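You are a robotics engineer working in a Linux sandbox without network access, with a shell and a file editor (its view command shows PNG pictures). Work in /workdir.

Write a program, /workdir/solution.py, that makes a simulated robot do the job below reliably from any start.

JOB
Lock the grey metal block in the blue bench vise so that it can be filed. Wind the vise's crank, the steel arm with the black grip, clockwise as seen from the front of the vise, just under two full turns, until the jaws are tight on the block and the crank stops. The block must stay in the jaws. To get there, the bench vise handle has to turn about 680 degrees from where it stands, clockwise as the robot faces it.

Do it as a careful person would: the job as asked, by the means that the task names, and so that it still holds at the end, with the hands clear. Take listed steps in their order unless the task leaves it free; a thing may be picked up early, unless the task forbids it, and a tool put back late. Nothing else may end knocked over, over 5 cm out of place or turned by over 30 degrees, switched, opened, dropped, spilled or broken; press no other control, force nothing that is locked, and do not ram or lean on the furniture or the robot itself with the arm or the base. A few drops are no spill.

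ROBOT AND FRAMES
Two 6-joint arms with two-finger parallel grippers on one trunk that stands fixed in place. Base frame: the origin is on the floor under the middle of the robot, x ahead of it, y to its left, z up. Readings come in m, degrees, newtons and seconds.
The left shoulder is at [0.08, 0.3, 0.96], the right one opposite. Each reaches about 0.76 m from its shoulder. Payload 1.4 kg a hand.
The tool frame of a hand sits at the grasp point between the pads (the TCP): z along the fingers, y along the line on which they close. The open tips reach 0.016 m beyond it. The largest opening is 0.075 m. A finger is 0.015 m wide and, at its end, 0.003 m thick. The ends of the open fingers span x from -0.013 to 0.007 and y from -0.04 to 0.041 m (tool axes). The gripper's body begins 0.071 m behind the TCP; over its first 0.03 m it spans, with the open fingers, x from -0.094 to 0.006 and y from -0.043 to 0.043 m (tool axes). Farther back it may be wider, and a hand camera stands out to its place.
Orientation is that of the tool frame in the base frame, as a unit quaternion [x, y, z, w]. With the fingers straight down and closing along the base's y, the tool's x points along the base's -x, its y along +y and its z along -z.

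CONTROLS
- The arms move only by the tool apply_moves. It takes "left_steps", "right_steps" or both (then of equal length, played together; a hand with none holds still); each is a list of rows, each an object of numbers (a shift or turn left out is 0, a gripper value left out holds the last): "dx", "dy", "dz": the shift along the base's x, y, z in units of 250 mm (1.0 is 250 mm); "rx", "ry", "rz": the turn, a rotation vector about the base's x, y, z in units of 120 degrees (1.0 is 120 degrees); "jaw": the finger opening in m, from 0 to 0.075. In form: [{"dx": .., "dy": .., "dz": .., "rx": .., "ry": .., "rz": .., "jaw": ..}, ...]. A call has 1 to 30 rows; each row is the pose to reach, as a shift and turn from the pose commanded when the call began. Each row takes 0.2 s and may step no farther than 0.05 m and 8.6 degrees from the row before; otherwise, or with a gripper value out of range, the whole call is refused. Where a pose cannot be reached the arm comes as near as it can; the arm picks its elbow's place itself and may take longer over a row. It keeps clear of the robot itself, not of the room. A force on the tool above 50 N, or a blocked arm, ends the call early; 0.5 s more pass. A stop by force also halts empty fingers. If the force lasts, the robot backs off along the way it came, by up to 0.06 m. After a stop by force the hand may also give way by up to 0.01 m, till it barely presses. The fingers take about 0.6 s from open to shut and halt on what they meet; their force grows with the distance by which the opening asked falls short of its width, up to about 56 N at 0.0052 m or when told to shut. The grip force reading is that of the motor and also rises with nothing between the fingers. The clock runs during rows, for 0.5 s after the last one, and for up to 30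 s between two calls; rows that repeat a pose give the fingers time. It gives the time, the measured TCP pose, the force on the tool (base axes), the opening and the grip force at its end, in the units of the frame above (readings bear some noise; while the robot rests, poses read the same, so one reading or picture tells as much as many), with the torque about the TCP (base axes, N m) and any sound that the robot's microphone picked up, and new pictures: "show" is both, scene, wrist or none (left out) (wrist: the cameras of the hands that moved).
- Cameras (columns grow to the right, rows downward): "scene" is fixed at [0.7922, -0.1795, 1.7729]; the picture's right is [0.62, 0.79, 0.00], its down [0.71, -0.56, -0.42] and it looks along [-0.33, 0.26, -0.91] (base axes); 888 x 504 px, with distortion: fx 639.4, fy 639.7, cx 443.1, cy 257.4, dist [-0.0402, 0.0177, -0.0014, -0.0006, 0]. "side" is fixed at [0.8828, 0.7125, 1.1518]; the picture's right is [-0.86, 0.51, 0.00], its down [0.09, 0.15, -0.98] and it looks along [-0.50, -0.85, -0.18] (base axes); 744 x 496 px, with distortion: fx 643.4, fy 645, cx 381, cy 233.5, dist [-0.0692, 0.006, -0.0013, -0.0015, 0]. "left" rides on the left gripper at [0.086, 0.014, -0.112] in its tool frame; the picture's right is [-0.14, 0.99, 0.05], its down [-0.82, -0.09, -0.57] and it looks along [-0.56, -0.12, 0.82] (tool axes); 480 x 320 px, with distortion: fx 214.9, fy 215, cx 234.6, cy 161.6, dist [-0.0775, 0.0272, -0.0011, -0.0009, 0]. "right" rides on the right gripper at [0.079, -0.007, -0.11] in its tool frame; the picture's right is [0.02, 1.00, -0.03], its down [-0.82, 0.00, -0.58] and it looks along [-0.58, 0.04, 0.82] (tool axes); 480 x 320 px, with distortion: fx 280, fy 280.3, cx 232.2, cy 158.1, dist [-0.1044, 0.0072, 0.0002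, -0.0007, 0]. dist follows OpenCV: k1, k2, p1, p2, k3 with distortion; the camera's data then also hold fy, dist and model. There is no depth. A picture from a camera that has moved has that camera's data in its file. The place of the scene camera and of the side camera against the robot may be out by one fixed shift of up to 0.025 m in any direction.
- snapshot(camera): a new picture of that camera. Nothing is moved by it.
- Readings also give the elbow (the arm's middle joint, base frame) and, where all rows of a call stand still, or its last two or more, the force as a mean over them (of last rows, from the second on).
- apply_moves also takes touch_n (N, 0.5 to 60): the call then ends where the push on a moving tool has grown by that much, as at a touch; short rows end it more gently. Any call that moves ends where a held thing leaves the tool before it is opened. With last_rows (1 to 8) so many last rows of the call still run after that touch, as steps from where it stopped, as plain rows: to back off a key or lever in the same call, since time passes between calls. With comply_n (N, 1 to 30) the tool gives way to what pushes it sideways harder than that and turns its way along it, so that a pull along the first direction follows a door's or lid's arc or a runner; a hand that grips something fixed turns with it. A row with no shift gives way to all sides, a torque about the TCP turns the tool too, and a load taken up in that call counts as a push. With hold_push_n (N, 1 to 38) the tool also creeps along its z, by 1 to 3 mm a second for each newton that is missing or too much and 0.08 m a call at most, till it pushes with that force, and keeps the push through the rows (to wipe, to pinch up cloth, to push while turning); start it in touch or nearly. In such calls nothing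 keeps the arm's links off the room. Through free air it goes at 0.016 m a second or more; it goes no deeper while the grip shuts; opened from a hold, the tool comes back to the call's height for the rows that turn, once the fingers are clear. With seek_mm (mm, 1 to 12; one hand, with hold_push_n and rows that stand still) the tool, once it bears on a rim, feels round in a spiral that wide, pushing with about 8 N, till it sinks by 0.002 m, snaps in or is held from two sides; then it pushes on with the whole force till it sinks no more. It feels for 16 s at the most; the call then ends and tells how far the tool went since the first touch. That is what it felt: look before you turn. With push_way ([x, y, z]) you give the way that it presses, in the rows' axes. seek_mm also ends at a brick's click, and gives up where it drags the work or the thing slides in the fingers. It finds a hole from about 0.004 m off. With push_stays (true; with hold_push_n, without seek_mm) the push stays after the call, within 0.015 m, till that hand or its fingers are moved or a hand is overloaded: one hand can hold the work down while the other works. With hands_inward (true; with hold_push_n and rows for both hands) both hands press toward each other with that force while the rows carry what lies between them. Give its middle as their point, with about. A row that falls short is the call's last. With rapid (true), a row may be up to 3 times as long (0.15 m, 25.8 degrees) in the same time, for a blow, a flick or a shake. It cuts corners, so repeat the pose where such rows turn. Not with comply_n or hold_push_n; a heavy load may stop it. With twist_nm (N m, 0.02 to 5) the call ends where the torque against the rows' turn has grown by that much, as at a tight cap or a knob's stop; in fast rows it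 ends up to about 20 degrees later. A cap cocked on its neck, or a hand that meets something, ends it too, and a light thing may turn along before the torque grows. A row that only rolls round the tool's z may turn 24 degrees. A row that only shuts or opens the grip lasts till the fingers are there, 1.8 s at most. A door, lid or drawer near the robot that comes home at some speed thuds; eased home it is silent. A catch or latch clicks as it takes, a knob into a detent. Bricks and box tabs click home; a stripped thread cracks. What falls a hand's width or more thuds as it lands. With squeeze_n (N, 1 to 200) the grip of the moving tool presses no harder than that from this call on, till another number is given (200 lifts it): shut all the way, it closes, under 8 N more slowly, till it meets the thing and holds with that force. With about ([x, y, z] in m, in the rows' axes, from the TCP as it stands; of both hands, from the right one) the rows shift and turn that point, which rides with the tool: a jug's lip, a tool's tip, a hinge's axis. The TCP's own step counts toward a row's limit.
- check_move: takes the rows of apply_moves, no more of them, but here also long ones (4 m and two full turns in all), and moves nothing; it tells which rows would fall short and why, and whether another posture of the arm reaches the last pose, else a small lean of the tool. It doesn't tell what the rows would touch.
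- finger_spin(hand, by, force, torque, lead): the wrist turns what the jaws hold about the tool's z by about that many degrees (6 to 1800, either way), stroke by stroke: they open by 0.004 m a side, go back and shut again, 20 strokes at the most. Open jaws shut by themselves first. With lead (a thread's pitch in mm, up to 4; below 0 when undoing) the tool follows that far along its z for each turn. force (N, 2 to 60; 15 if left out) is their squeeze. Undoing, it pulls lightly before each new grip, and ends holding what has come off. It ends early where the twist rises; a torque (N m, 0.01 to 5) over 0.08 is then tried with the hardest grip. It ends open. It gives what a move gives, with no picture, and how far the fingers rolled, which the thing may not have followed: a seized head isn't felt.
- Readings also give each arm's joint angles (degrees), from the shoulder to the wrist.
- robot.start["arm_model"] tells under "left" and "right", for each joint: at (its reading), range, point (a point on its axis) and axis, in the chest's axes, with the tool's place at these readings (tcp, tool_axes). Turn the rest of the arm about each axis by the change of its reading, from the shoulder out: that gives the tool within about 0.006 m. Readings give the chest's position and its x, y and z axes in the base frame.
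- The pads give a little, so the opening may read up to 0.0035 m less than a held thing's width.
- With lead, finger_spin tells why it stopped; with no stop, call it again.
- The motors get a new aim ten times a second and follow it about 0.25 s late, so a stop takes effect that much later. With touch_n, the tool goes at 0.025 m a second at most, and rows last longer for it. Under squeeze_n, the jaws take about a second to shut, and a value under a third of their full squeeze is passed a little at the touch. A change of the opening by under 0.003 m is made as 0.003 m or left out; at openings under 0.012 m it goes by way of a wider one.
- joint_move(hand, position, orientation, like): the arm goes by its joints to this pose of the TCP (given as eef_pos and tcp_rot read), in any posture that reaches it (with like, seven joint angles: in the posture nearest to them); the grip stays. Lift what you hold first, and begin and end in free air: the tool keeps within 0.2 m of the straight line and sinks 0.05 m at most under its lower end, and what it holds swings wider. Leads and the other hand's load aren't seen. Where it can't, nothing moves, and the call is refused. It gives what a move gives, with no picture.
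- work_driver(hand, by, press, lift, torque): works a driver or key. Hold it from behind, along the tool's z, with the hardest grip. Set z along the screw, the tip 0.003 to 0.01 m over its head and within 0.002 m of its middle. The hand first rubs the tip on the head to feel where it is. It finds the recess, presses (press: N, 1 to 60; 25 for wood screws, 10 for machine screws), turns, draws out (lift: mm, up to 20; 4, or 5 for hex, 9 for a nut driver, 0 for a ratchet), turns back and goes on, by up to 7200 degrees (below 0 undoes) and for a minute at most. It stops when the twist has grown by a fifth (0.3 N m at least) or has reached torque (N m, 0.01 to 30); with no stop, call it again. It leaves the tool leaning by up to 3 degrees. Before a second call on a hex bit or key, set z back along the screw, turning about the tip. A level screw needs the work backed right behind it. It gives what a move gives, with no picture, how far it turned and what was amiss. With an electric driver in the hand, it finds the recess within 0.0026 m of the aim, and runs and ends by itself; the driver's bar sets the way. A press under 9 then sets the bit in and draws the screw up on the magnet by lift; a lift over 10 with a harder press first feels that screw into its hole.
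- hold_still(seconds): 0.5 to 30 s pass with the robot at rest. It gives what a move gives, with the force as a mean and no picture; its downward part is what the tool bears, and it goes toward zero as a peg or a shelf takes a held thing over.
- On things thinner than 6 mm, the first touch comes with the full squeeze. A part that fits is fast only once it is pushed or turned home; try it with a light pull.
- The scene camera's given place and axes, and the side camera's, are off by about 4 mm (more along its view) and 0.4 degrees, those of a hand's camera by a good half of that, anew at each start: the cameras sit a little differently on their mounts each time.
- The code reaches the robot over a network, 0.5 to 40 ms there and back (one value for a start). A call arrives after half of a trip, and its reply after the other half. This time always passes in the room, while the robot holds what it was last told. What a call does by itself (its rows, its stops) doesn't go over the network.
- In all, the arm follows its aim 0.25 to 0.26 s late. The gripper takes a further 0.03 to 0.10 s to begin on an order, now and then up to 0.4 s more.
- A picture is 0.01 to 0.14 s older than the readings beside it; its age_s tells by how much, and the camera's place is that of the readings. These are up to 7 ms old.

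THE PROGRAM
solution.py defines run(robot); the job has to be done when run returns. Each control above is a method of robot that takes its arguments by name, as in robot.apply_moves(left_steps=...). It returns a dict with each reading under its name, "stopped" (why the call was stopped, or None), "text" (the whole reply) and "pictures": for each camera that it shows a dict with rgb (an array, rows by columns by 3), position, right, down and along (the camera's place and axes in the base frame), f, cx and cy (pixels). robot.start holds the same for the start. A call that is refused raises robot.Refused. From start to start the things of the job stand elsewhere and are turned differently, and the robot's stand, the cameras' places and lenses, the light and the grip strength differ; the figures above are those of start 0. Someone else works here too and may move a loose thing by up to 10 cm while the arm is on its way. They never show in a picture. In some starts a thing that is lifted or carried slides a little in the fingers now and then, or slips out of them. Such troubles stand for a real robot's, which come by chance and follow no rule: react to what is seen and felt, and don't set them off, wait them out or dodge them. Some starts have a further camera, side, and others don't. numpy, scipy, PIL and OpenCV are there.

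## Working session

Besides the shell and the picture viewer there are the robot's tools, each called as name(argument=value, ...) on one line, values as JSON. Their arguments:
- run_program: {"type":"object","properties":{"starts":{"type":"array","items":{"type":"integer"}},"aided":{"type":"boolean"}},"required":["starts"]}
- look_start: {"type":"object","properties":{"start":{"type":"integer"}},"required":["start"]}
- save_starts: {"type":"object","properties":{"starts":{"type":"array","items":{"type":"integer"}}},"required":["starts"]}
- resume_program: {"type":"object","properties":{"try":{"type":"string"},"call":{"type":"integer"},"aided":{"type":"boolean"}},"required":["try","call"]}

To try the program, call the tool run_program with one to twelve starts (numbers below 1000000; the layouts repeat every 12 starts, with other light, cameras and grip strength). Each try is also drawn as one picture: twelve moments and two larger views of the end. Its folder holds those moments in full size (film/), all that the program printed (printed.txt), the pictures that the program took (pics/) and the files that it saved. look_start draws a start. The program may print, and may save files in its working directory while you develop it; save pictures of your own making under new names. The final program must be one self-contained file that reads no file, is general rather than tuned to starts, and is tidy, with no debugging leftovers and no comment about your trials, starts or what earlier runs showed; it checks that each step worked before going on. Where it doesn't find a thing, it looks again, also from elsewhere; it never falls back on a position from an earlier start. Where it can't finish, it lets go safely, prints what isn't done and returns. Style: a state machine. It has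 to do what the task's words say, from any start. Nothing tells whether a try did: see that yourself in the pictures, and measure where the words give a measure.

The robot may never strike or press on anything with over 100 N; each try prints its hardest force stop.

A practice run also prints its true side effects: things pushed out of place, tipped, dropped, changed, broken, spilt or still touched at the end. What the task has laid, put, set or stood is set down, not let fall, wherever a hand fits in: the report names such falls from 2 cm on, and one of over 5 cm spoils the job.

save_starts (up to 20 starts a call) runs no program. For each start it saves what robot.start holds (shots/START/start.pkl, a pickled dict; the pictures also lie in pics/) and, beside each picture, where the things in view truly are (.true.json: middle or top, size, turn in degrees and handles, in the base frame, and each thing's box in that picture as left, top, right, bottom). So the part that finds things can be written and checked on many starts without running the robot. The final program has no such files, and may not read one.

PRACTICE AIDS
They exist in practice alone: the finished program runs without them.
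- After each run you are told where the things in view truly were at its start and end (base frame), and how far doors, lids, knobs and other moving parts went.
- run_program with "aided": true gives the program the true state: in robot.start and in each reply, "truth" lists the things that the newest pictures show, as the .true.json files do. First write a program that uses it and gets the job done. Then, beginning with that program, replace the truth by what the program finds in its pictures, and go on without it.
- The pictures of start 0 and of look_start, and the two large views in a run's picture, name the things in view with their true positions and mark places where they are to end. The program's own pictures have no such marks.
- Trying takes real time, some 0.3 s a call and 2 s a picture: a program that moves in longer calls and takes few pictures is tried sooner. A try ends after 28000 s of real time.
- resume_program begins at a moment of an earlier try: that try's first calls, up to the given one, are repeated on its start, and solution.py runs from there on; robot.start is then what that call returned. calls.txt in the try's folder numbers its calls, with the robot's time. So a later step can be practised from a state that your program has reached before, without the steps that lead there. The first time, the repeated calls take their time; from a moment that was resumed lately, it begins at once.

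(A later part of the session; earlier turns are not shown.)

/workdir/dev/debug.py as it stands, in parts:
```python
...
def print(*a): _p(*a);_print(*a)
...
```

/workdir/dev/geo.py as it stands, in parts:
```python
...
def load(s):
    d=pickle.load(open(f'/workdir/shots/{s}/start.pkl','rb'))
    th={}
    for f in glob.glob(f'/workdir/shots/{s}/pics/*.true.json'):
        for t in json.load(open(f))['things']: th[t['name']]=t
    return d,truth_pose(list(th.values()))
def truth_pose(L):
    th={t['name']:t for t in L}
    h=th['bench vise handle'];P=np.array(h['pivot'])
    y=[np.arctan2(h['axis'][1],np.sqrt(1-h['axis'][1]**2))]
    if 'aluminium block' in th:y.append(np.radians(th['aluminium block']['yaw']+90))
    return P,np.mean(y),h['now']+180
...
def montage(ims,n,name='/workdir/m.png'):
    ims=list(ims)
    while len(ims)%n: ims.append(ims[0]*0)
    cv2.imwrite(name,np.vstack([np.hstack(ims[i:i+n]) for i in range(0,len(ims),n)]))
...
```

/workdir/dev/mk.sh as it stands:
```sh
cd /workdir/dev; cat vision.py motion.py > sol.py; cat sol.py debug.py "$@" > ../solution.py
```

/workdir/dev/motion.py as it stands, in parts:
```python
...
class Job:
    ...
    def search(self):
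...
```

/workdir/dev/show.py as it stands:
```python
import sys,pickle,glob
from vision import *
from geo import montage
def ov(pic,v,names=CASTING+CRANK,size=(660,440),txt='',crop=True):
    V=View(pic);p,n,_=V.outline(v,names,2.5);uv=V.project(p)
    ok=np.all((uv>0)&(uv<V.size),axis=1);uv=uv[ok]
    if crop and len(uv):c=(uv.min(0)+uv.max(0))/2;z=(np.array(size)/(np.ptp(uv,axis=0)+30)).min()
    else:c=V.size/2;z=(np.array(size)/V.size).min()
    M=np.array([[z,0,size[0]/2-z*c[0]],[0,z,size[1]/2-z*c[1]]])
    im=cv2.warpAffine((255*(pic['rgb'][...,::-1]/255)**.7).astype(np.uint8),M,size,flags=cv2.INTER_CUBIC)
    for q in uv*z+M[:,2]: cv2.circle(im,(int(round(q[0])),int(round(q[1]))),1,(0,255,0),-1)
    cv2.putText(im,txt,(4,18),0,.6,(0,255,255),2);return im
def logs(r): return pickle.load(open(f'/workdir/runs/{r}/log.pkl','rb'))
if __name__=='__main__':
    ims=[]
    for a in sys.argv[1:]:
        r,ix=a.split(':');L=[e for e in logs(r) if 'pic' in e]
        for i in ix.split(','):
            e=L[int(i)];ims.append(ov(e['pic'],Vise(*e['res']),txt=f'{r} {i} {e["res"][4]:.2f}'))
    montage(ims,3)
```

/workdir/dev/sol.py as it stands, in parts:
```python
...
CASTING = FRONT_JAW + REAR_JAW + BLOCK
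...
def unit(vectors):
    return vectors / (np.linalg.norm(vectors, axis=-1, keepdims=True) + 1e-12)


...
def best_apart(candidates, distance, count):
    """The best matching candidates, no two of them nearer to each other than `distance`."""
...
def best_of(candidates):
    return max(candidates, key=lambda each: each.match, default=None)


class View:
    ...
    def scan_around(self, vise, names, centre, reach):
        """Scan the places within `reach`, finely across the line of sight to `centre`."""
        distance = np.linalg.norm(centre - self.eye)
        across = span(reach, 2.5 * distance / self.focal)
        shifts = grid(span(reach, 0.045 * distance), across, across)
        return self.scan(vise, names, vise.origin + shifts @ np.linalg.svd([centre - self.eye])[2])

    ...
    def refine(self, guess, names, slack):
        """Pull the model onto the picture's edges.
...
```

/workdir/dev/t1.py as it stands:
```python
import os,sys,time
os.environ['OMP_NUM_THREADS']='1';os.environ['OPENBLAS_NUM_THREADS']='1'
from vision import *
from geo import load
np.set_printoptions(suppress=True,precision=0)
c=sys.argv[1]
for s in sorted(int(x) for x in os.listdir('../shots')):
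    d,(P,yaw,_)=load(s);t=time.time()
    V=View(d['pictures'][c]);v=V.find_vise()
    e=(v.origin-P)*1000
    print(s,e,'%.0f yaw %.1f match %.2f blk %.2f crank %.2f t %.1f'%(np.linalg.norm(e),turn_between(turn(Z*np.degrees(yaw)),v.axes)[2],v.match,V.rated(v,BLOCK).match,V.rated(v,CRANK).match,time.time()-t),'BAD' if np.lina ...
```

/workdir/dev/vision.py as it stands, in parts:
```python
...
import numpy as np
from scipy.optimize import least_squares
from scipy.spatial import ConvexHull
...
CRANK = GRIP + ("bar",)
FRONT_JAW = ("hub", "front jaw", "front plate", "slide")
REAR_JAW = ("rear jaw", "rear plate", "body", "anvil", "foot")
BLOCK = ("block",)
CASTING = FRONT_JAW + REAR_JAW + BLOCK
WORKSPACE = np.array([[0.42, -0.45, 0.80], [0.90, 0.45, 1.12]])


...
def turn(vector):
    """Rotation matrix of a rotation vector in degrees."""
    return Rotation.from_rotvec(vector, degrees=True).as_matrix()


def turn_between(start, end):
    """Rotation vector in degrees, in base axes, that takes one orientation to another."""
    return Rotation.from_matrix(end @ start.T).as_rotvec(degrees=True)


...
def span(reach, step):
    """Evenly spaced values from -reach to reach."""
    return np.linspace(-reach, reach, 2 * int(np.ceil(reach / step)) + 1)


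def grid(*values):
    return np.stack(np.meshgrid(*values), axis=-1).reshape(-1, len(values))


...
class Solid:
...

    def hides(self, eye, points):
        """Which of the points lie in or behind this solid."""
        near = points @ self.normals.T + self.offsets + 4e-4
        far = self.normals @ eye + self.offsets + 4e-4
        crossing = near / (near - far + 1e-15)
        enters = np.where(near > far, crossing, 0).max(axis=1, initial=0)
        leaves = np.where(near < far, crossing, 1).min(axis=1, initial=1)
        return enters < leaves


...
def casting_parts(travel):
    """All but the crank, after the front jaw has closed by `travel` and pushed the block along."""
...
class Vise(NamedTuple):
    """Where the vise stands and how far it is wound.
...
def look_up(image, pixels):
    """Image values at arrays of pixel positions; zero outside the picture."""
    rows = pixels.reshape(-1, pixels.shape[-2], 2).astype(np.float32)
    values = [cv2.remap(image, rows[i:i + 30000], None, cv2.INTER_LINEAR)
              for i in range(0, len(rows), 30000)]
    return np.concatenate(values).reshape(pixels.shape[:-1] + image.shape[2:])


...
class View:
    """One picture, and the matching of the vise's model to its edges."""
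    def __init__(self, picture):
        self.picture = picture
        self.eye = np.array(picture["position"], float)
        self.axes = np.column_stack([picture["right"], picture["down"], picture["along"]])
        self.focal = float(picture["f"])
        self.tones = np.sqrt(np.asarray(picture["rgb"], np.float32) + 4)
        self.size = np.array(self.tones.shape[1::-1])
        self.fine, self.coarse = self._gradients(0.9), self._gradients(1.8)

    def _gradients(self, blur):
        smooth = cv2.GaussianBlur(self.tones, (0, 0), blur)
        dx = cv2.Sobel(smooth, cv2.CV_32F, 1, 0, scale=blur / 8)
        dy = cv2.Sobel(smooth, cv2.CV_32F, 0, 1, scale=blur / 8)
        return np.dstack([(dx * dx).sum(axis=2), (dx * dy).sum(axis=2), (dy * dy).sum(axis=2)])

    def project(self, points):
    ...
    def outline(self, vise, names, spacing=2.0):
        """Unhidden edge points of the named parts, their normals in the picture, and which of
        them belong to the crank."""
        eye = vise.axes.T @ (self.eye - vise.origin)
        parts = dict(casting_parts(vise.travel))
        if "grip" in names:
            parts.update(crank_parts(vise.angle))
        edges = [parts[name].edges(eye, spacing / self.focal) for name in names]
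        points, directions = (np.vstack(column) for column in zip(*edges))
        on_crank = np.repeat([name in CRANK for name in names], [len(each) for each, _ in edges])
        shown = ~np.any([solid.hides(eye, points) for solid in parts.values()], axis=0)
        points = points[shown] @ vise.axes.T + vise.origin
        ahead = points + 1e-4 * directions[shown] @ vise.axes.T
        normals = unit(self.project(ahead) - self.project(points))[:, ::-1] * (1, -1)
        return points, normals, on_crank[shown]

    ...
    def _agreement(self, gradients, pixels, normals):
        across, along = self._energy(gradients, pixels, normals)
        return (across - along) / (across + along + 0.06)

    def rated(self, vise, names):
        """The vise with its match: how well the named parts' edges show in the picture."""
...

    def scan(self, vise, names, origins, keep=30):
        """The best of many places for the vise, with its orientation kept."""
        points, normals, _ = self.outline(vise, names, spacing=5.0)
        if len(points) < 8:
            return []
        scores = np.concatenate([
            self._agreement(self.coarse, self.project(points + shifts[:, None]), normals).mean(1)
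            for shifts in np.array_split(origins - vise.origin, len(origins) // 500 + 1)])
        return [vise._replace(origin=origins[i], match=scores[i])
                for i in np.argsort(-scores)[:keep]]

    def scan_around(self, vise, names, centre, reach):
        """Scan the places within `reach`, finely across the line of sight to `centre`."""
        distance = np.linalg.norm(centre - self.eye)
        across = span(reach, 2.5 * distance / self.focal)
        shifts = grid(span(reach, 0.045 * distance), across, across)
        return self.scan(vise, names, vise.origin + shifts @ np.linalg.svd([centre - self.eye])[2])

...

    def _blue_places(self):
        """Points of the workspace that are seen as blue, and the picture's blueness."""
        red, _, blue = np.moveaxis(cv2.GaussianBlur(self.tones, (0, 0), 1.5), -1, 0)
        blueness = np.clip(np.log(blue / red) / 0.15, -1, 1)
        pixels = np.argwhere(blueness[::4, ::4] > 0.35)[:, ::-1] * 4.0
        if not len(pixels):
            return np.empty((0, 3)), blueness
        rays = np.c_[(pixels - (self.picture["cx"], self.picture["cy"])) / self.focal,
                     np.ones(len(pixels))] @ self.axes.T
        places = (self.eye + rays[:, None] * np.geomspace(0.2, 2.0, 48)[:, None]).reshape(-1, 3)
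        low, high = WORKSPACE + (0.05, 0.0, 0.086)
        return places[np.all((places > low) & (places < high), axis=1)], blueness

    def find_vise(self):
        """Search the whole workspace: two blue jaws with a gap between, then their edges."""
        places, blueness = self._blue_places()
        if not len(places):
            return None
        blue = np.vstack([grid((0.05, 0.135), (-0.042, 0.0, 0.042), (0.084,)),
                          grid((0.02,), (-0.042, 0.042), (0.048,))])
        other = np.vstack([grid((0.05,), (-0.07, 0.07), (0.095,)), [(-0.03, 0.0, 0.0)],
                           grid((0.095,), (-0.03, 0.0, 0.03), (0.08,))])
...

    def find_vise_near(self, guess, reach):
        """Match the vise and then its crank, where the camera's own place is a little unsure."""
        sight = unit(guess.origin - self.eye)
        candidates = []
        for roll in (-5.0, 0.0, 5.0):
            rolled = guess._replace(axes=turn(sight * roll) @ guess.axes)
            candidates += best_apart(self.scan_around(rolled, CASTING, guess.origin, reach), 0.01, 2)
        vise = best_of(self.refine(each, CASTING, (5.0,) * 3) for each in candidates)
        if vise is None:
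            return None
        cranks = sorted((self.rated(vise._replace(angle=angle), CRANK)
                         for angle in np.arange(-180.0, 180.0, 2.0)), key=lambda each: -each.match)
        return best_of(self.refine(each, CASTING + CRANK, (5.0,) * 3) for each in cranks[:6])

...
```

```bash
cd /workdir/dev; nproc; cat > t4.py <<'E'
import os,sys,time
os.environ['OMP_NUM_THREADS']='1';os.environ['OPENBLAS_NUM_THREADS']='1'
from vision import *
from show import logs,ov
from geo import truth_pose,montage
from multiprocessing import Pool
import pickle
np.set_printoptions(suppress=True,precision=1,linewidth=200)
def f(s):
    out=[]
    for e in logs(f'013_start{s}'):
        if e['kind']!='view':continue
        V=View(e['pic']);t=time.time();v=V.find_vise_near(Vise(*e['guess']),.06);P,yaw,_=truth_pose(e['truth'])
        A=turn(Z*np.degrees(yaw));lean=v.axes@A.T;tcp=e['tcp'][0]
        out.append((s,e['hand'],e['i'],v.match,V.rated(v,CRANK).match,V.rated(v,BLOCK).match,v.angle,turn_between(A,v.axes),(tcp+lean.T@(v.origin-tcp)-P)*1000,time.time()-t,tuple(v)))
    return out
if __name__=='__main__':
    R=sum(Pool().map(f,range(12,24)),[]);pickle.dump(R,open('t4.pkl','wb'))
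    for h in('right','left'):
        for i in range(5):
            S=[r for r in R if r[1]==h and r[2]==i]
            print(h,i,'match',' '.join('%2.0f/%2.0f/%2.0f'%(r[3]*100,r[4]*100,r[5]*100) for r in S),'t %.1f'%np.mean([r[9] for r in S]))
            med=lambda r,k:np.median([q[k] for q in R if q[:2]==r[:2]],axis=0)
            print('     ang',np.array([r[6] for r in S]),'rotdev',np.array([np.linalg.norm(r[7]-med(r,7)) for r in S]),'posdev',np.array([int(np.linalg.norm(r[8]-med(r,8))) for r in S]))
    L=[e for e in logs('013_start14') if e['kind']=='view']
    montage([ov(e['pic'],Vise(*r[10]),size=(390,260),crop=False,txt='%s %d %.2f'%r[1:4]) for e,r in zip(L,[r for r in R if r[0]==14])],5)
E
time python3 t4.py
```

```text
2
right 0 match 67/70/87 69/79/ 0 47/14/ 0 59/77/ 0 29/13/ 0 62/65/ 0 67/71/ 0 31/13/ 0 58/52/ 0 22/17/ 0 46/19/ 0 55/69/ 0 t 1.3
     ang [  -1.6   -1.8   52.4   -1.1    8.1   -1.9   -0.9 -172.2   -7.7    7.4  174.2   -2. ] rotdev [0.2 0.2 2.3 0.2 1.3 2.1 0.5 1.4 3.2 3.2 6.2 2.5] posdev [ 1  5 61  0 58 10  2 49 21 80 89  6]
right 1 match 51/31/ 0 54/77/57 37/25/ 0 57/74/87 43/20/ 0 63/75/87 54/67/75 43/24/ 0 59/73/88 44/23/ 0 64/74/82 40/20/ 0 t 1.4
     ang [-52.1  -0.9 -13.9  -0.5 -51.1  -0.4  -1.5  -3.5  -0.7 139.1  -1.  142.8] rotdev [4.7 0.3 4.8 0.9 4.3 0.8 0.3 3.2 1.  3.5 0.6 6.1] posdev [84  4 85  7 29  6  1 64  2 78  8 79]
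right 2 match 64/65/83 65/75/84 67/72/88 64/69/80 46/16/ 0 66/67/76 67/66/82 58/68/71 66/66/88 57/48/79 67/77/81 51/56/70 t 1.8
     ang [-1.6 -1.  -0.9 -2.1 -1.9 -1.  -1.2 -0.5 -1.8 -0.2 -1.1 -1.7] rotdev [1.  0.5 0.5 0.6 2.7 0.7 0.5 1.3 0.4 2.2 0.5 0.5] posdev [ 6  3  7  4 16  4  1 18  0 10 10  6]
right 3 match 63/48/79 66/67/89 68/71/95 66/69/90 66/71/86 71/67/89 66/71/78 70/68/91 68/67/86 65/63/92 69/69/81 64/65/84 t 1.4
     ang [-1.1 -3.3 -2.6 -2.9 -0.5 -1.1 -0.9 -1.6 -2.3 -2.2 -1.1 -3.1] rotdev [1.4 1.9 1.  0.6 1.1 0.7 0.7 0.9 1.3 1.2 0.8 1.1] posdev [10  5  2  4 55  8  1  5  4  8  1  1]
right 4 match 56/69/ 0 56/70/ 0 62/67/ 0 53/66/ 0 59/68/ 0 65/70/ 0 58/65/ 0 59/68/ 0 55/67/ 0 55/76/ 0 63/73/ 0 49/63/ 0 t 1.1
     ang [-1.2 -1.  -1.4 -1.7 -0.6 -0.4 -1.5 -0.4 -1.1 -1.9 -0.6 -1.8] rotdev [0.9 0.7 0.  1.3 0.7 0.7 0.8 0.7 0.9 1.8 0.8 1.5] posdev [ 3  2  4  3 51  0  4 11  5  7  4  3]
left 0 match 72/74/ 0 72/78/ 0 40/15/ 0 62/74/ 0 66/78/ 0 46/18/ 0 66/75/ 0 65/73/ 0 62/58/ 0 28/23/ 0 18/17/ 0 51/70/ 0 t 1.3
     ang [  -1.2   -1.1  -24.6   -1.2   -0.6 -167.4   -0.9   -1.4   -9.   179.4 -143.4   -4.2] rotdev [0.8 1.3 3.  0.1 0.3 6.7 0.6 0.6 2.9 5.2 1.5 0.6] posdev [ 2  4 97  2  1 14  0  3 21 57 45  2]
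left 1 match 67/80/86 70/75/75 65/71/83 64/71/85 70/76/71 65/77/87 67/79/85 68/72/73 68/80/84 66/77/82 49/15/ 0 59/65/79 t 1.5
     ang [-0.9 -0.4 -0.2 -3.7 -0.5  0.3 -0.6 -1.  -0.7 -0.9 45.6 -2.6] rotdev [0.7 0.2 0.7 0.6 0.2 1.3 1.1 0.9 0.8 1.  0.2 1.4] posdev [ 3  5  1  6  4 77  8  7  8 12 33 15]
left 2 match 66/47/87 70/74/78 66/68/83 67/69/93 70/80/79 51/27/ 0 65/73/89 67/73/82 61/70/91 66/64/95 68/38/94 57/57/80 t 1.8
     ang [  -1.2   -1.    -1.4   -2.6   -0.9 -168.6   -1.3   -0.5   -2.9   -3.1   -2.    -2. ] rotdev [0.1 0.5 0.8 0.5 0.3 1.1 1.  2.5 0.2 1.4 0.8 0.9] posdev [ 3  4  0  2  4 44  4 16  0  3 42 11]
left 3 match 61/67/91 71/75/95 47/17/ 0 62/74/ 0 69/75/92 28/21/ 0 60/71/82 71/72/ 0 61/69/ 0 51/20/ 0 49/28/ 0 57/67/ 0 t 1.5
     ang [  -1.    -1.5  174.9   -0.8   -2.7 -176.2   -2.3   -1.6   -1.   169.1  173.7   -2. ] rotdev [0.9 1.1 2.3 0.5 0.9 3.4 0.  0.2 0.3 3.2 3.5 2.4] posdev [ 4  2 56  1  5 76  3  4  4 73 78  2]
left 4 match 60/69/ 0 59/68/ 0 60/60/ 0 61/68/ 0 57/71/ 0 62/68/ 0 59/68/ 0 59/70/ 0 61/62/ 0 61/73/ 0 63/45/ 0 50/64/ 0 t 1.1
     ang [-1.7 -1.  -0.3 -1.3 -0.4 -0.4 -1.1 -0.7 -0.9 -1.2  3.8 -3.1] rotdev [0.8 0.5 3.8 0.2 0.1 0.  0.8 0.4 0.2 0.7 4.7 2.9] posdev [ 0  3  9  1  2 72  2  2  1 14 58 12]
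real	1m28.501s
user	2m43.083s
sys	0m7.285s
```

View /workdir/m.png

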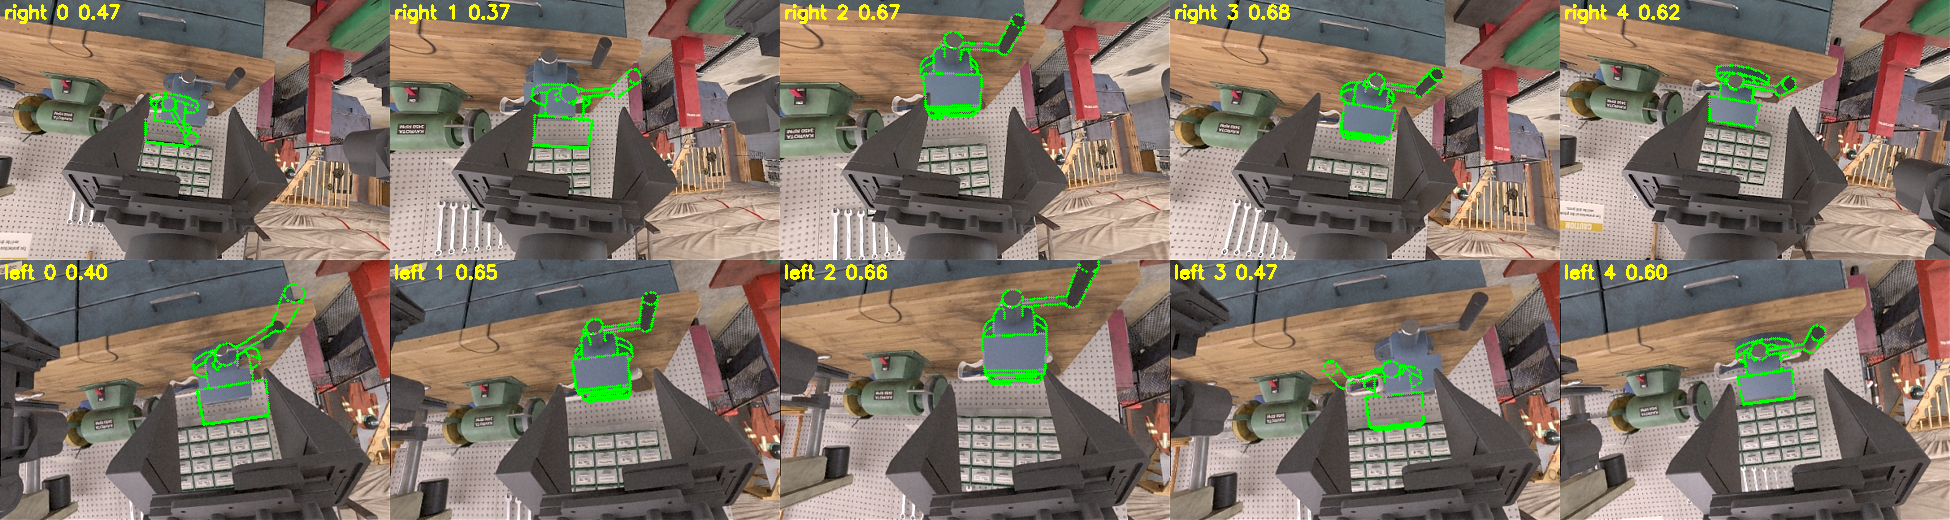

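```bash
cd /workdir/dev; python3 - <<'E'
s=open('t5.py').read()
a=s.index("        G=[r for");b=s.index("        out.append")
s=s[:a]+'''        V=View(e['pic']);P,yaw,_=truth_pose(e['truth']);A=turn(Z*np.degrees(yaw));tcp=e['tcp'][0]
        C=[]
        for roll in(-7,-3.5,0,3.5,7):
            g=Vise(P,turn(unit(P-V.eye)*roll)@A);C+=best_apart(V.scan_around(g,CASTING+CRANK,P,.05),.008,2)
        v=best_of(V.refine(c,CASTING+CRANK,(4,)*3) for c in C);v=best_of([v,V.refine(v,CASTING+CRANK,(4,)*3)])
'''+s[b:]
s=s.replace("e['guess'][0])*1000) for e in S])","e['guess'][0])*1000) for e in S],'true',[int(np.linalg.norm(e['ref'][0]-e['P'])*1000) for e in S])")
open('t5.py','w').write(s)
E
time python3 t5.py
```

```text
look right 0 47/66 59/70 58/66 60/68 60/68 65/63 59/69 63/70 62/66 60/67 63/70 58/64 dist [6, 21, 11, 25, 20, 21, 33, 40, 35, 25, 16, 22] true [10, 12, 13, 8, 14, 25, 21, 39, 8, 17, 24, 8]
look right 1 63/63 31/74 66/74 38/16 65/81 48/74 62/65 45/27 40/70 52/72 44/32 60/67 dist [8, 25, 12, 91, 29, 17, 29, 75, 22, 27, 122, 22] true [14, 15, 10, 87, 23, 26, 18, 66, 11, 14, 104, 6]
look left 0 67/79 48/76 52/81 44/75 54/77 49/79 54/81 33/75 41/74 41/76 45/74 30/65 dist [15, 43, 27, 34, 27, 41, 21, 46, 36, 16, 26, 48] true [15, 33, 34, 16, 16, 30, 17, 32, 17, 16, 27, 29]
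look left 1 65/58 40/70 65/74 40/76 66/80 66/78 64/61 58/74 58/72 65/75 51/74 56/72 dist [7, 35, 22, 31, 27, 39, 16, 46, 33, 11, 28, 45] true [8, 25, 28, 13, 13, 16, 15, 33, 5, 7, 21, 27]
view right 0 68/72 69/78 68/73 59/77 61/74 62/67 67/73 43/11 64/62 64/72 68/78 56/71 dist [6, 25, 18, 26, 26, 21, 32, 65, 32, 22, 10, 24] true [11, 14, 11, 7, 20, 19, 19, 59, 8, 13, 20, 6]
view right 1 55/71 54/78 56/77 56/71 50/73 63/74 54/68 44/24 59/72 53/75 64/77 39/ 1 dist [13, 25, 19, 25, 23, 18, 30, 65, 32, 24, 16, 91] true [12, 14, 12, 11, 19, 22, 15, 55, 5, 18, 14, 90]
[[2.0, 0.5, -2.4], [-1.8, 1.0, -0.0], [0.4, 0.7, 0.5], [3.7, 0.8, -3.4], [3.2, 2.6, -3.5], [1.4, 1.3, -4.3], [0.8, -0.6, -2.5], [2.2, 3.2, -1.0], [4.6, -0.9, -3.7], [-0.6, 0.8, -0.3], [-2.6, 2.1, 1.6], [0.8, 0.7, -4.8]]
view right 2 64/61 65/76 67/72 64/71 57/70 66/65 67/67 57/67 66/66 57/49 67/75 51/56 dist [11, 22, 17, 25, 20, 21, 29, 27, 34, 20, 19, 24] true [8, 12, 9, 6, 13, 16, 14, 26, 6, 12, 24, 7]
view right 3 65/56 67/72 68/72 65/71 66/71 71/66 67/74 71/71 69/69 65/64 68/68 63/62 dist [8, 19, 12, 26, 20, 29, 31, 29, 28, 24, 13, 22] true [10, 10, 6, 1, 14, 15, 15, 23, 4, 13, 17, 5]
view right 4 56/73 57/74 62/68 54/63 60/70 65/70 59/66 59/67 56/67 55/74 63/73 50/63 dist [8, 20, 21, 24, 23, 22, 31, 33, 28, 17, 7, 23] true [9, 9, 11, 7, 19, 16, 16, 33, 4, 14, 17, 7]
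view left 0 72/74 72/79 62/76 62/73 66/78 60/71 66/75 65/70 66/73 64/76 63/74 52/73 dist [12, 29, 25, 30, 28, 41, 25, 44, 38, 8, 24, 42] true [10, 16, 26, 9, 12, 17, 10, 30, 11, 8, 18, 23]
view left 1 66/78 70/75 65/72 65/75 71/79 65/79 67/78 68/71 67/80 65/76 65/68 59/72 dist [14, 34, 23, 33, 24, 36, 26, 46, 37, 12, 26, 51] true [13, 23, 29, 9, 10, 17, 10, 33, 14, 12, 15, 32]
[[-1.9, -1.6, 0.4], [-3.3, -0.7, -0.5], [0.6, 3.4, -1.7], [0.3, 0.8, -2.3], [-0.6, -0.9, -0.9], [1.7, 1.4, -1.2], [2.3, -0.5, -3.8], [-1.8, -2.1, -1.8], [0.5, -0.3, -0.4], [-0.5, 0.1, -1.0], [0.5, 4.1, -0.3], [-1.3, -2.4, -2.4]]
view left 2 66/47 70/74 66/69 67/72 70/79 52/71 65/73 67/74 61/71 66/65 69/38 58/62 dist [11, 35, 22, 33, 24, 33, 29, 25, 37, 19, 22, 48] true [10, 24, 26, 9, 10, 17, 10, 16, 10, 19, 10, 29]
view left 3 61/67 71/74 47/17 62/74 69/75 46/28 60/72 71/72 61/69 65/74 54/72 57/69 dist [8, 32, 54, 32, 29, 59, 26, 45, 34, 32, 19, 48] true [10, 21, 41, 8, 13, 71, 11, 32, 9, 29, 9, 29]
view left 4 60/67 59/69 57/70 61/68 57/73 61/65 59/69 59/71 61/64 60/75 62/32 51/66 dist [12, 33, 28, 32, 29, 38, 23, 43, 37, 7, 22, 39] true [12, 22, 27, 10, 13, 16, 10, 29, 10, 10, 28, 21]
real	1m34.906s
user	3m1.179s
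sys	0m3.284s
```

```bash
cd /workdir/dev; cat > t6.py <<'E'
from vision import *
from show import logs,ov
from geo import montage
import pickle
D=pickle.load(open('ref.pkl','rb'))
K=[(19,'view','right',0),(23,'view','right',1),(17,'view','left',3),(22,'view','left',4),(19,'look','left',0),(22,'look','right',1)]
ims=[]
for k in K:
    e=[e for e in D if (e['s'],e['kind'],e['hand'],e['i'])==k][0]
    V=View(e['pic']);b=V._blue_places()[1]
    ims+=[np.ascontiguousarray(e['pic']['rgb'][...,::-1]),cv2.cvtColor(((b+1)*127).astype(np.uint8),cv2.COLOR_GRAY2BGR)]
montage(ims,4)
E
python3 t6.py
```

```text
(no output)
```

View /workdir/m.png

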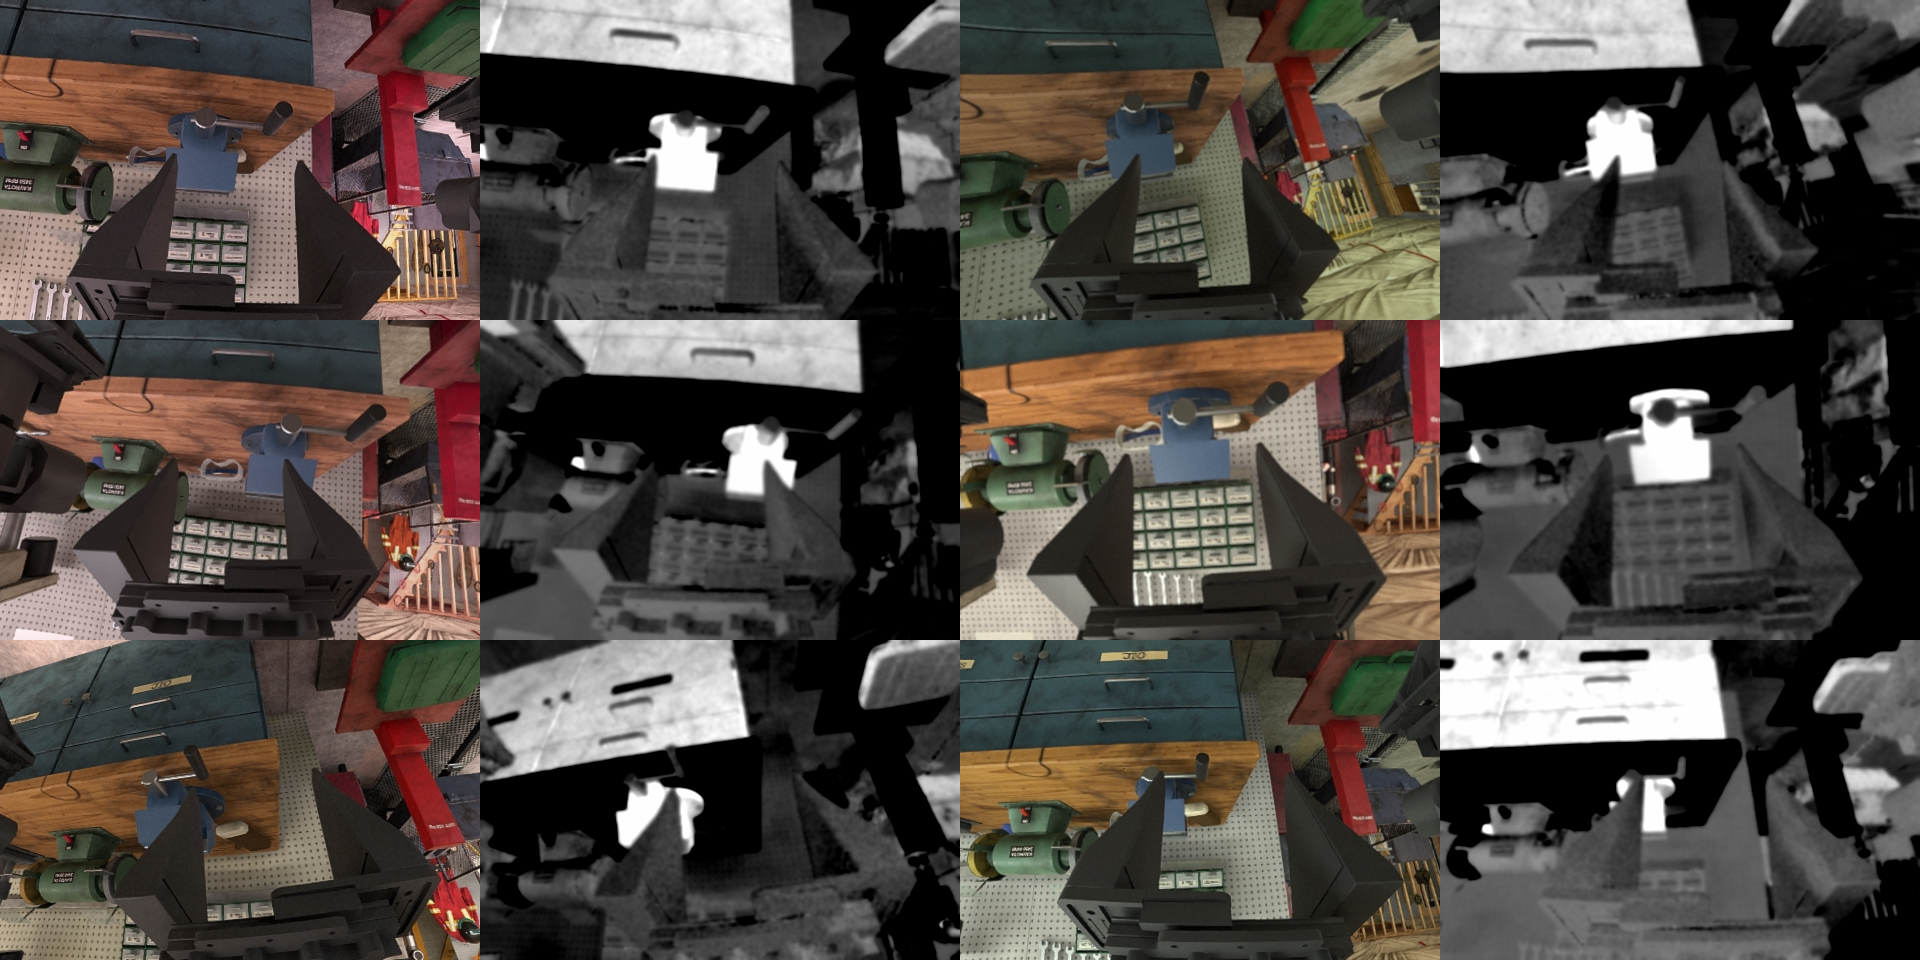

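```bash
cd /workdir/dev; python3 - <<'E'
s=open('vision.py').read()
def rep(a,b):
    global s
    assert s.count(a)==1,a
    s=s.replace(a,b)
rep('''FRONT_JAW = ("hub", "front jaw", "front plate", "slide")
REAR_JAW = ("rear jaw", "rear plate", "body", "anvil", "foot")
BLOCK = ("block",)
CASTING = FRONT_JAW + REAR_JAW + BLOCK
''','''BLOCK = ("block",)
PAINTED = ("front jaw", "slide", "rear jaw", "body", "foot")
CASTING = PAINTED + BLOCK + ("hub", "front plate", "rear plate", "anvil")
''')
rep('''    def hides(self, eye, points):
        """Which of the points lie in or behind this solid."""''','''    def cover(self, eye, points):
        """The share of the way from each point to the eye at which this solid ends, or zero."""''')
rep("return enters < leaves","return np.where(enters < leaves, leaves, 0.0)")
rep("solid.hides(eye, points)","solid.cover(eye, points)")
rep('''        self.fine, self.coarse = self._gradients(0.9), self._gradients(1.8)
''','''        self.fine, self.coarse = self._gradients(0.9), self._gradients(1.8)
        red, _, blue = cv2.split(cv2.GaussianBlur(self.tones, (0, 0), 1.5))
        self.blueness = np.clip(np.log(blue / red) / 0.3 + 0.4, 0, 1)
''')
a=s.index("    def scan(self");b=s.index("    def scan_around")
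s=s[:a]+'''    def _paint(self, vise, shifts):
        """For each shift of the vise, how much bluer its paint is seen than what lies around."""
        eye = vise.axes.T @ (self.eye - vise.origin)
        middle, steps = np.array([0.06, 0.0, 0.02]), span(0.24, 0.015)
        spots = middle + grid([0.0], steps, steps) @ np.linalg.svd([middle - eye])[2]
        covers = {name: solid.cover(eye, 2 * spots - eye)
                  for name, solid in casting_parts(vise.travel).items()}
        painted = np.max([covers.pop(name) for name in PAINTED], axis=0)
        blue = painted > np.max(list(covers.values()), axis=0)
        around = binary_dilation(blue.reshape(len(steps), -1), iterations=2).ravel() & ~blue
        if not around.any():
            return np.zeros(len(shifts))
        spots = spots @ vise.axes.T + vise.origin
        on, off = (look_up(self.blueness, self.project(spots[each] + shifts[:, None])).mean(axis=1)
                   for each in (blue, around))
        return on - off

    def scan(self, vise, names, origins, keep=30):
        """The best of many places for the vise, by colour and edges, with its orientation kept."""
        scores = np.zeros(len(origins))
        if PAINTED[0] in names:
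            scores = self._paint(vise, origins - vise.origin)
            likely = np.argsort(-scores)[:300]
            origins, scores = origins[likely], scores[likely]
        points, normals, _ = self.outline(vise, names, spacing=5.0)
        if len(points) < 8:
            return []
        pixels = self.project(points + (origins - vise.origin)[:, None])
        scores += self._agreement(self.coarse, pixels, normals).mean(axis=1)
        return [vise._replace(origin=origins[i], match=scores[i])
                for i in np.argsort(-scores)[:keep]]

'''+s[b:]
a=s.index("    def _blue_places");b=s.index("    def find_vise_near")
s=s[:a]+'''    def _blue_places(self):
        """Points of the workspace that are seen as blue."""
        pixels = np.argwhere(self.blueness[::4, ::4] > 0.55)[:, ::-1] * 4.0
        rays = np.c_[(pixels - (self.picture["cx"], self.picture["cy"])) / self.focal,
                     np.ones(len(pixels))] @ self.axes.T
        places = (self.eye + rays[:, None] * np.geomspace(0.25, 2.0, 44)[:, None]).reshape(-1, 3)
        return places[np.all((places > WORKSPACE[0]) & (places < WORKSPACE[1]), axis=1)]

    def find_vise(self, tilt=0.5):
        """Try the front jaw at every blue place; the camera may be off by about `tilt`."""
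        places = self._blue_places()
        cells = np.floor(places / 0.15)
        candidates = []
        for cell, yaw in itertools.product(np.unique(cells, axis=0), span(30.0, 6.0)):
            axes = turn(Z * yaw)
            origins = places[np.all(cells == cell, axis=1)] - axes @ (0.045, 0.0, 0.07)
            candidates += self.scan(Vise(origins.mean(axis=0), axes), CASTING, origins, keep=5)
        return best_of(self.refine(vise, CASTING, (tilt, tilt, 6.0))
                       for vise in best_apart(candidates, 0.02, 5))

'''+s[b:]
rep("from scipy.optimize","from scipy.ndimage import binary_dilation\nfrom scipy.optimize")
rep("[[0.42, -0.45, 0.80], [0.90, 0.45, 1.12]]","[[0.45, -0.45, 0.85], [0.95, 0.45, 1.20]]")
open('vision.py','w').write(s)
E
time python3 t4.py
```

```text
right 0 match 67/70/87 69/75/ 0 67/74/ 0 58/76/ 0 61/75/ 0 56/56/ 0 67/72/ 0 60/77/ 0 60/55/ 0 65/72/90 68/79/ 0 55/69/ 0 t 1.1
     ang [-1.5 -1.8 -0.9 -0.7 -1.1 -4.6 -1.3 -1.4 -4.9 -2.1 -0.5 -2. ] rotdev [0.9 0.1 0.6 0.2 0.4 4.1 0.5 0.1 2.3 1.7 0.8 2.3] posdev [ 2  5  1  0  2 22  2  4 15  4  3  7]
right 1 match 55/72/70 54/78/57 56/77/66 57/73/87 51/71/42 63/76/88 54/64/74 51/74/40 59/73/86 53/76/57 64/77/82 44/70/43 t 1.1
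     ang [-0.3 -1.   0.  -0.7 -0.8 -0.4 -1.4  0.  -0.7 -0.2 -1.1 -2.6] rotdev [1.  0.2 1.6 0.9 0.3 0.9 0.4 1.5 1.2 0.5 0.9 0.1] posdev [ 8  4  7  7  2  6  2 11  3  8  8  1]
right 2 match 64/63/83 65/76/80 67/71/90 64/71/80 57/71/71 66/64/77 67/67/82 57/67/71 67/68/88 57/48/79 67/76/81 52/58/69 t 1.3
     ang [-1.6 -0.9 -0.9 -1.9 -1.3 -1.  -1.2 -0.4 -1.9 -0.8 -0.9 -1.5] rotdev [0.3 0.4 0.5 0.6 0.3 0.7 0.5 0.5 0.4 0.8 0.4 0.4] posdev [ 4  3  2  4  0  5  2 12  2  2  9  3]
right 3 match 65/57/85 66/67/89 68/72/93 66/72/91 66/72/86 71/65/89 66/70/84 71/70/91 69/68/86 65/65/92 69/70/81 64/65/85 t 1.1
     ang [-2.3 -3.3 -2.5 -2.4 -0.6 -1.1 -1.2 -1.7 -2.4 -1.7 -1.  -3. ] rotdev [1.4 1.9 0.8 0.5 1.3 0.7 0.7 0.4 1.3 1.7 0.5 0.9] posdev [8 6 5 3 5 8 1 9 2 6 1 5]
right 4 match 56/69/ 0 57/72/ 0 62/66/ 0 53/64/ 0 59/69/ 0 65/70/ 0 58/64/ 0 59/69/ 0 55/67/ 0 55/78/ 0 63/75/ 0 49/64/ 0 t 1.0
     ang [-1.2 -1.1 -1.8 -1.8 -0.8 -0.4 -1.3 -0.4 -1.  -1.9 -0.6 -1.7] rotdev [0.2 0.7 0.3 1.4 1.  0.7 0.8 1.3 0.9 0.9 0.8 1.1] posdev [2 2 3 3 2 0 4 5 3 5 3 3]
left 0 match 72/74/ 0 72/80/ 0 62/76/ 0 62/74/ 0 66/79/ 0 59/70/ 0 66/73/ 0 65/74/ 0 65/70/ 0 64/76/ 0 63/75/ 0 51/68/ 0 t 1.1
     ang [-1.2 -0.9 -1.5 -0.9 -0.7 -2.  -1.1 -1.7 -2.5 -1.4 -1.6 -4.2] rotdev [0.8 1.3 0.6 0.2 0.3 0.8 0.6 0.5 0.2 0.5 1.6 0.6] posdev [3 4 7 2 1 9 0 3 3 0 0 3]
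left 1 match 67/80/84 70/75/75 65/71/84 64/70/85 70/78/71 65/77/87 67/78/85 68/74/73 67/80/84 65/75/82 64/66/87 59/65/75 t 1.1
     ang [-0.9 -0.3 -0.3 -3.7 -0.6  0.1 -0.5 -1.  -0.7 -0.8 -3.7 -2.8] rotdev [0.7 0.2 0.6 0.5 0.2 0.9 1.1 0.9 0.8 1.1 0.8 1.4] posdev [ 2  5  1  5  4  5  8  7  8  2  2 14]
left 2 match 66/49/87 70/74/82 66/69/83 68/70/93 70/77/79 52/69/48 65/74/89 67/74/82 61/70/91 65/69/92 69/38/94 56/56/80 t 1.3
     ang [-1.1 -1.3 -1.4 -2.5 -0.8 -0.5 -1.2 -0.5 -2.9 -1.5 -1.9 -1.7] rotdev [0.1 0.6 0.5 0.5 0.2 0.4 1.  2.6 0.2 1.4 0.4 0.9] posdev [ 2  3  0  2  4  5  4 16  0 10  2 11]
left 3 match 61/69/85 71/74/95 62/70/86 62/73/ 0 68/74/92 54/71/63 60/70/82 71/71/ 0 61/70/ 0 65/73/89 56/72/ 0 57/65/ 0 t 1.2
     ang [-0.8 -1.4 -3.1 -0.7 -2.8 -2.  -2.5 -1.5 -1.  -1.2 -1.3 -2.1] rotdev [0.1 1.1 3.1 0.5 0.9 0.5 0.  0.2 0.2 4.  0.6 2.5] posdev [ 2  2  3  1  5  3  3  4  4 20  1  2]
left 4 match 60/66/ 0 59/69/ 0 57/68/ 0 61/66/ 0 57/71/ 0 62/67/ 0 59/70/ 0 59/72/ 0 61/63/ 0 61/71/ 0 61/70/ 0 50/66/ 0 t 1.0
     ang [-1.8 -0.9 -0.8 -1.3 -0.4 -0.3 -1.1 -0.5 -0.9 -1.2 -0.3 -2. ] rotdev [0.8 0.5 0.2 0.2 0.1 0.5 0.8 0.4 0.2 0.5 0.6 3. ] posdev [ 0  3  8  1  2  5  2  2  1  1  8 12]
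real	1m10.235s
user	2m8.659s
sys	0m8.348s
```

```bash
cd /workdir/dev; (timeout 560 python3 t1.py scene > t_scene.txt &  timeout 560 python3 t1.py side > t_side.txt; wait); for f in t_scene.txt t_side.txt; do wc -l $f; grep -c BAD $f; head -8 $f; python3 - $f <<'E'
import re,sys,numpy as np
A=np.array([[float(x) for x in re.search(r'\] (\S+) yaw (\S+) match (\S+) blk (\S+) crank (\S+) t (\S+)',l).groups()] for l in open(sys.argv[1])])
print(np.percentile(A,[0,5,50,95,100],axis=0).round(2))
E
done
```

```text
100 t_scene.txt
0
0 [-16.   0.  -2.] 16 yaw -0.4 match 0.64 blk 0.72 crank 0.74 t 3.5 
1 [ 12.   5. -10.] 17 yaw 0.6 match 0.68 blk 0.81 crank 0.67 t 8.2 
2 [ 17.  -5. -17.] 24 yaw 0.1 match 0.65 blk 0.68 crank 0.72 t 7.0 
3 [-11.  -1. -13.] 17 yaw -0.3 match 0.65 blk 0.83 crank 0.78 t 4.0 
4 [-15.   8. -10.] 19 yaw -0.2 match 0.75 blk 0.78 crank 0.78 t 4.1 
5 [  9. -11.  -9.] 17 yaw -0.1 match 0.74 blk 0.67 crank 0.82 t 12.8 
6 [ -8. -16. -12.] 21 yaw 0.2 match 0.64 blk 0.84 crank 0.62 t 6.8 
7 [ 1.  7. -9.] 12 yaw -0.5 match 0.69 blk 0.71 crank 0.75 t 2.4 
[[ 8.   -0.9   0.59  0.59  0.58  1.8 ]
 [11.   -0.5   0.64  0.64  0.62  2.4 ]
 [18.    0.    0.68  0.82  0.74  4.4 ]
 [27.05  0.5   0.74  0.89  0.85  7.91]
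 [32.    0.8   0.78  0.9   0.88 12.8 ]]
42 t_side.txt
3
0 [-15. -11.  -3.] 19 yaw -0.2 match 0.67 blk 0.70 crank 0.77 t 17.4 
1 [16. 40. 13.] 45 yaw -3.3 match 0.24 blk 0.36 crank 0.34 t 10.5 BAD
2 [14. -8. -4.] 17 yaw -0.4 match 0.62 blk 0.51 crank 0.82 t 18.2 
3 [-9. -7. -5.] 12 yaw -0.2 match 0.63 blk 0.58 crank 0.65 t 16.3 
4 [-13.  -8.  -5.] 16 yaw -0.1 match 0.65 blk 0.53 crank 0.81 t 10.0 
5 [ 10. -13.  -2.] 16 yaw -0.8 match 0.70 blk 0.69 crank 0.66 t 13.4 
6 [ -1. -22.  -3.] 23 yaw 0.1 match 0.64 blk 0.66 crank 0.72 t 12.8 
7 [ 0.  6. -9.] 11 yaw -0.4 match 0.62 blk 0.57 crank 0.79 t 9.9 
[[ 1.000e+01 -1.200e+01  2.400e-01  2.300e-01  7.000e-02  4.800e+00]
 [ 1.105e+01 -8.880e+00  3.200e-01  2.700e-01  1.700e-01  8.000e+00]
 [ 1.900e+01 -2.500e-01  6.400e-01  5.700e-01  7.000e-01  1.270e+01]
 [ 4.480e+01  2.900e-01  7.100e-01  7.700e-01  8.200e-01  2.010e+01]
 [ 1.260e+02  2.250e+01  7.300e-01  7.900e-01  8.300e-01  4.080e+01]]
```

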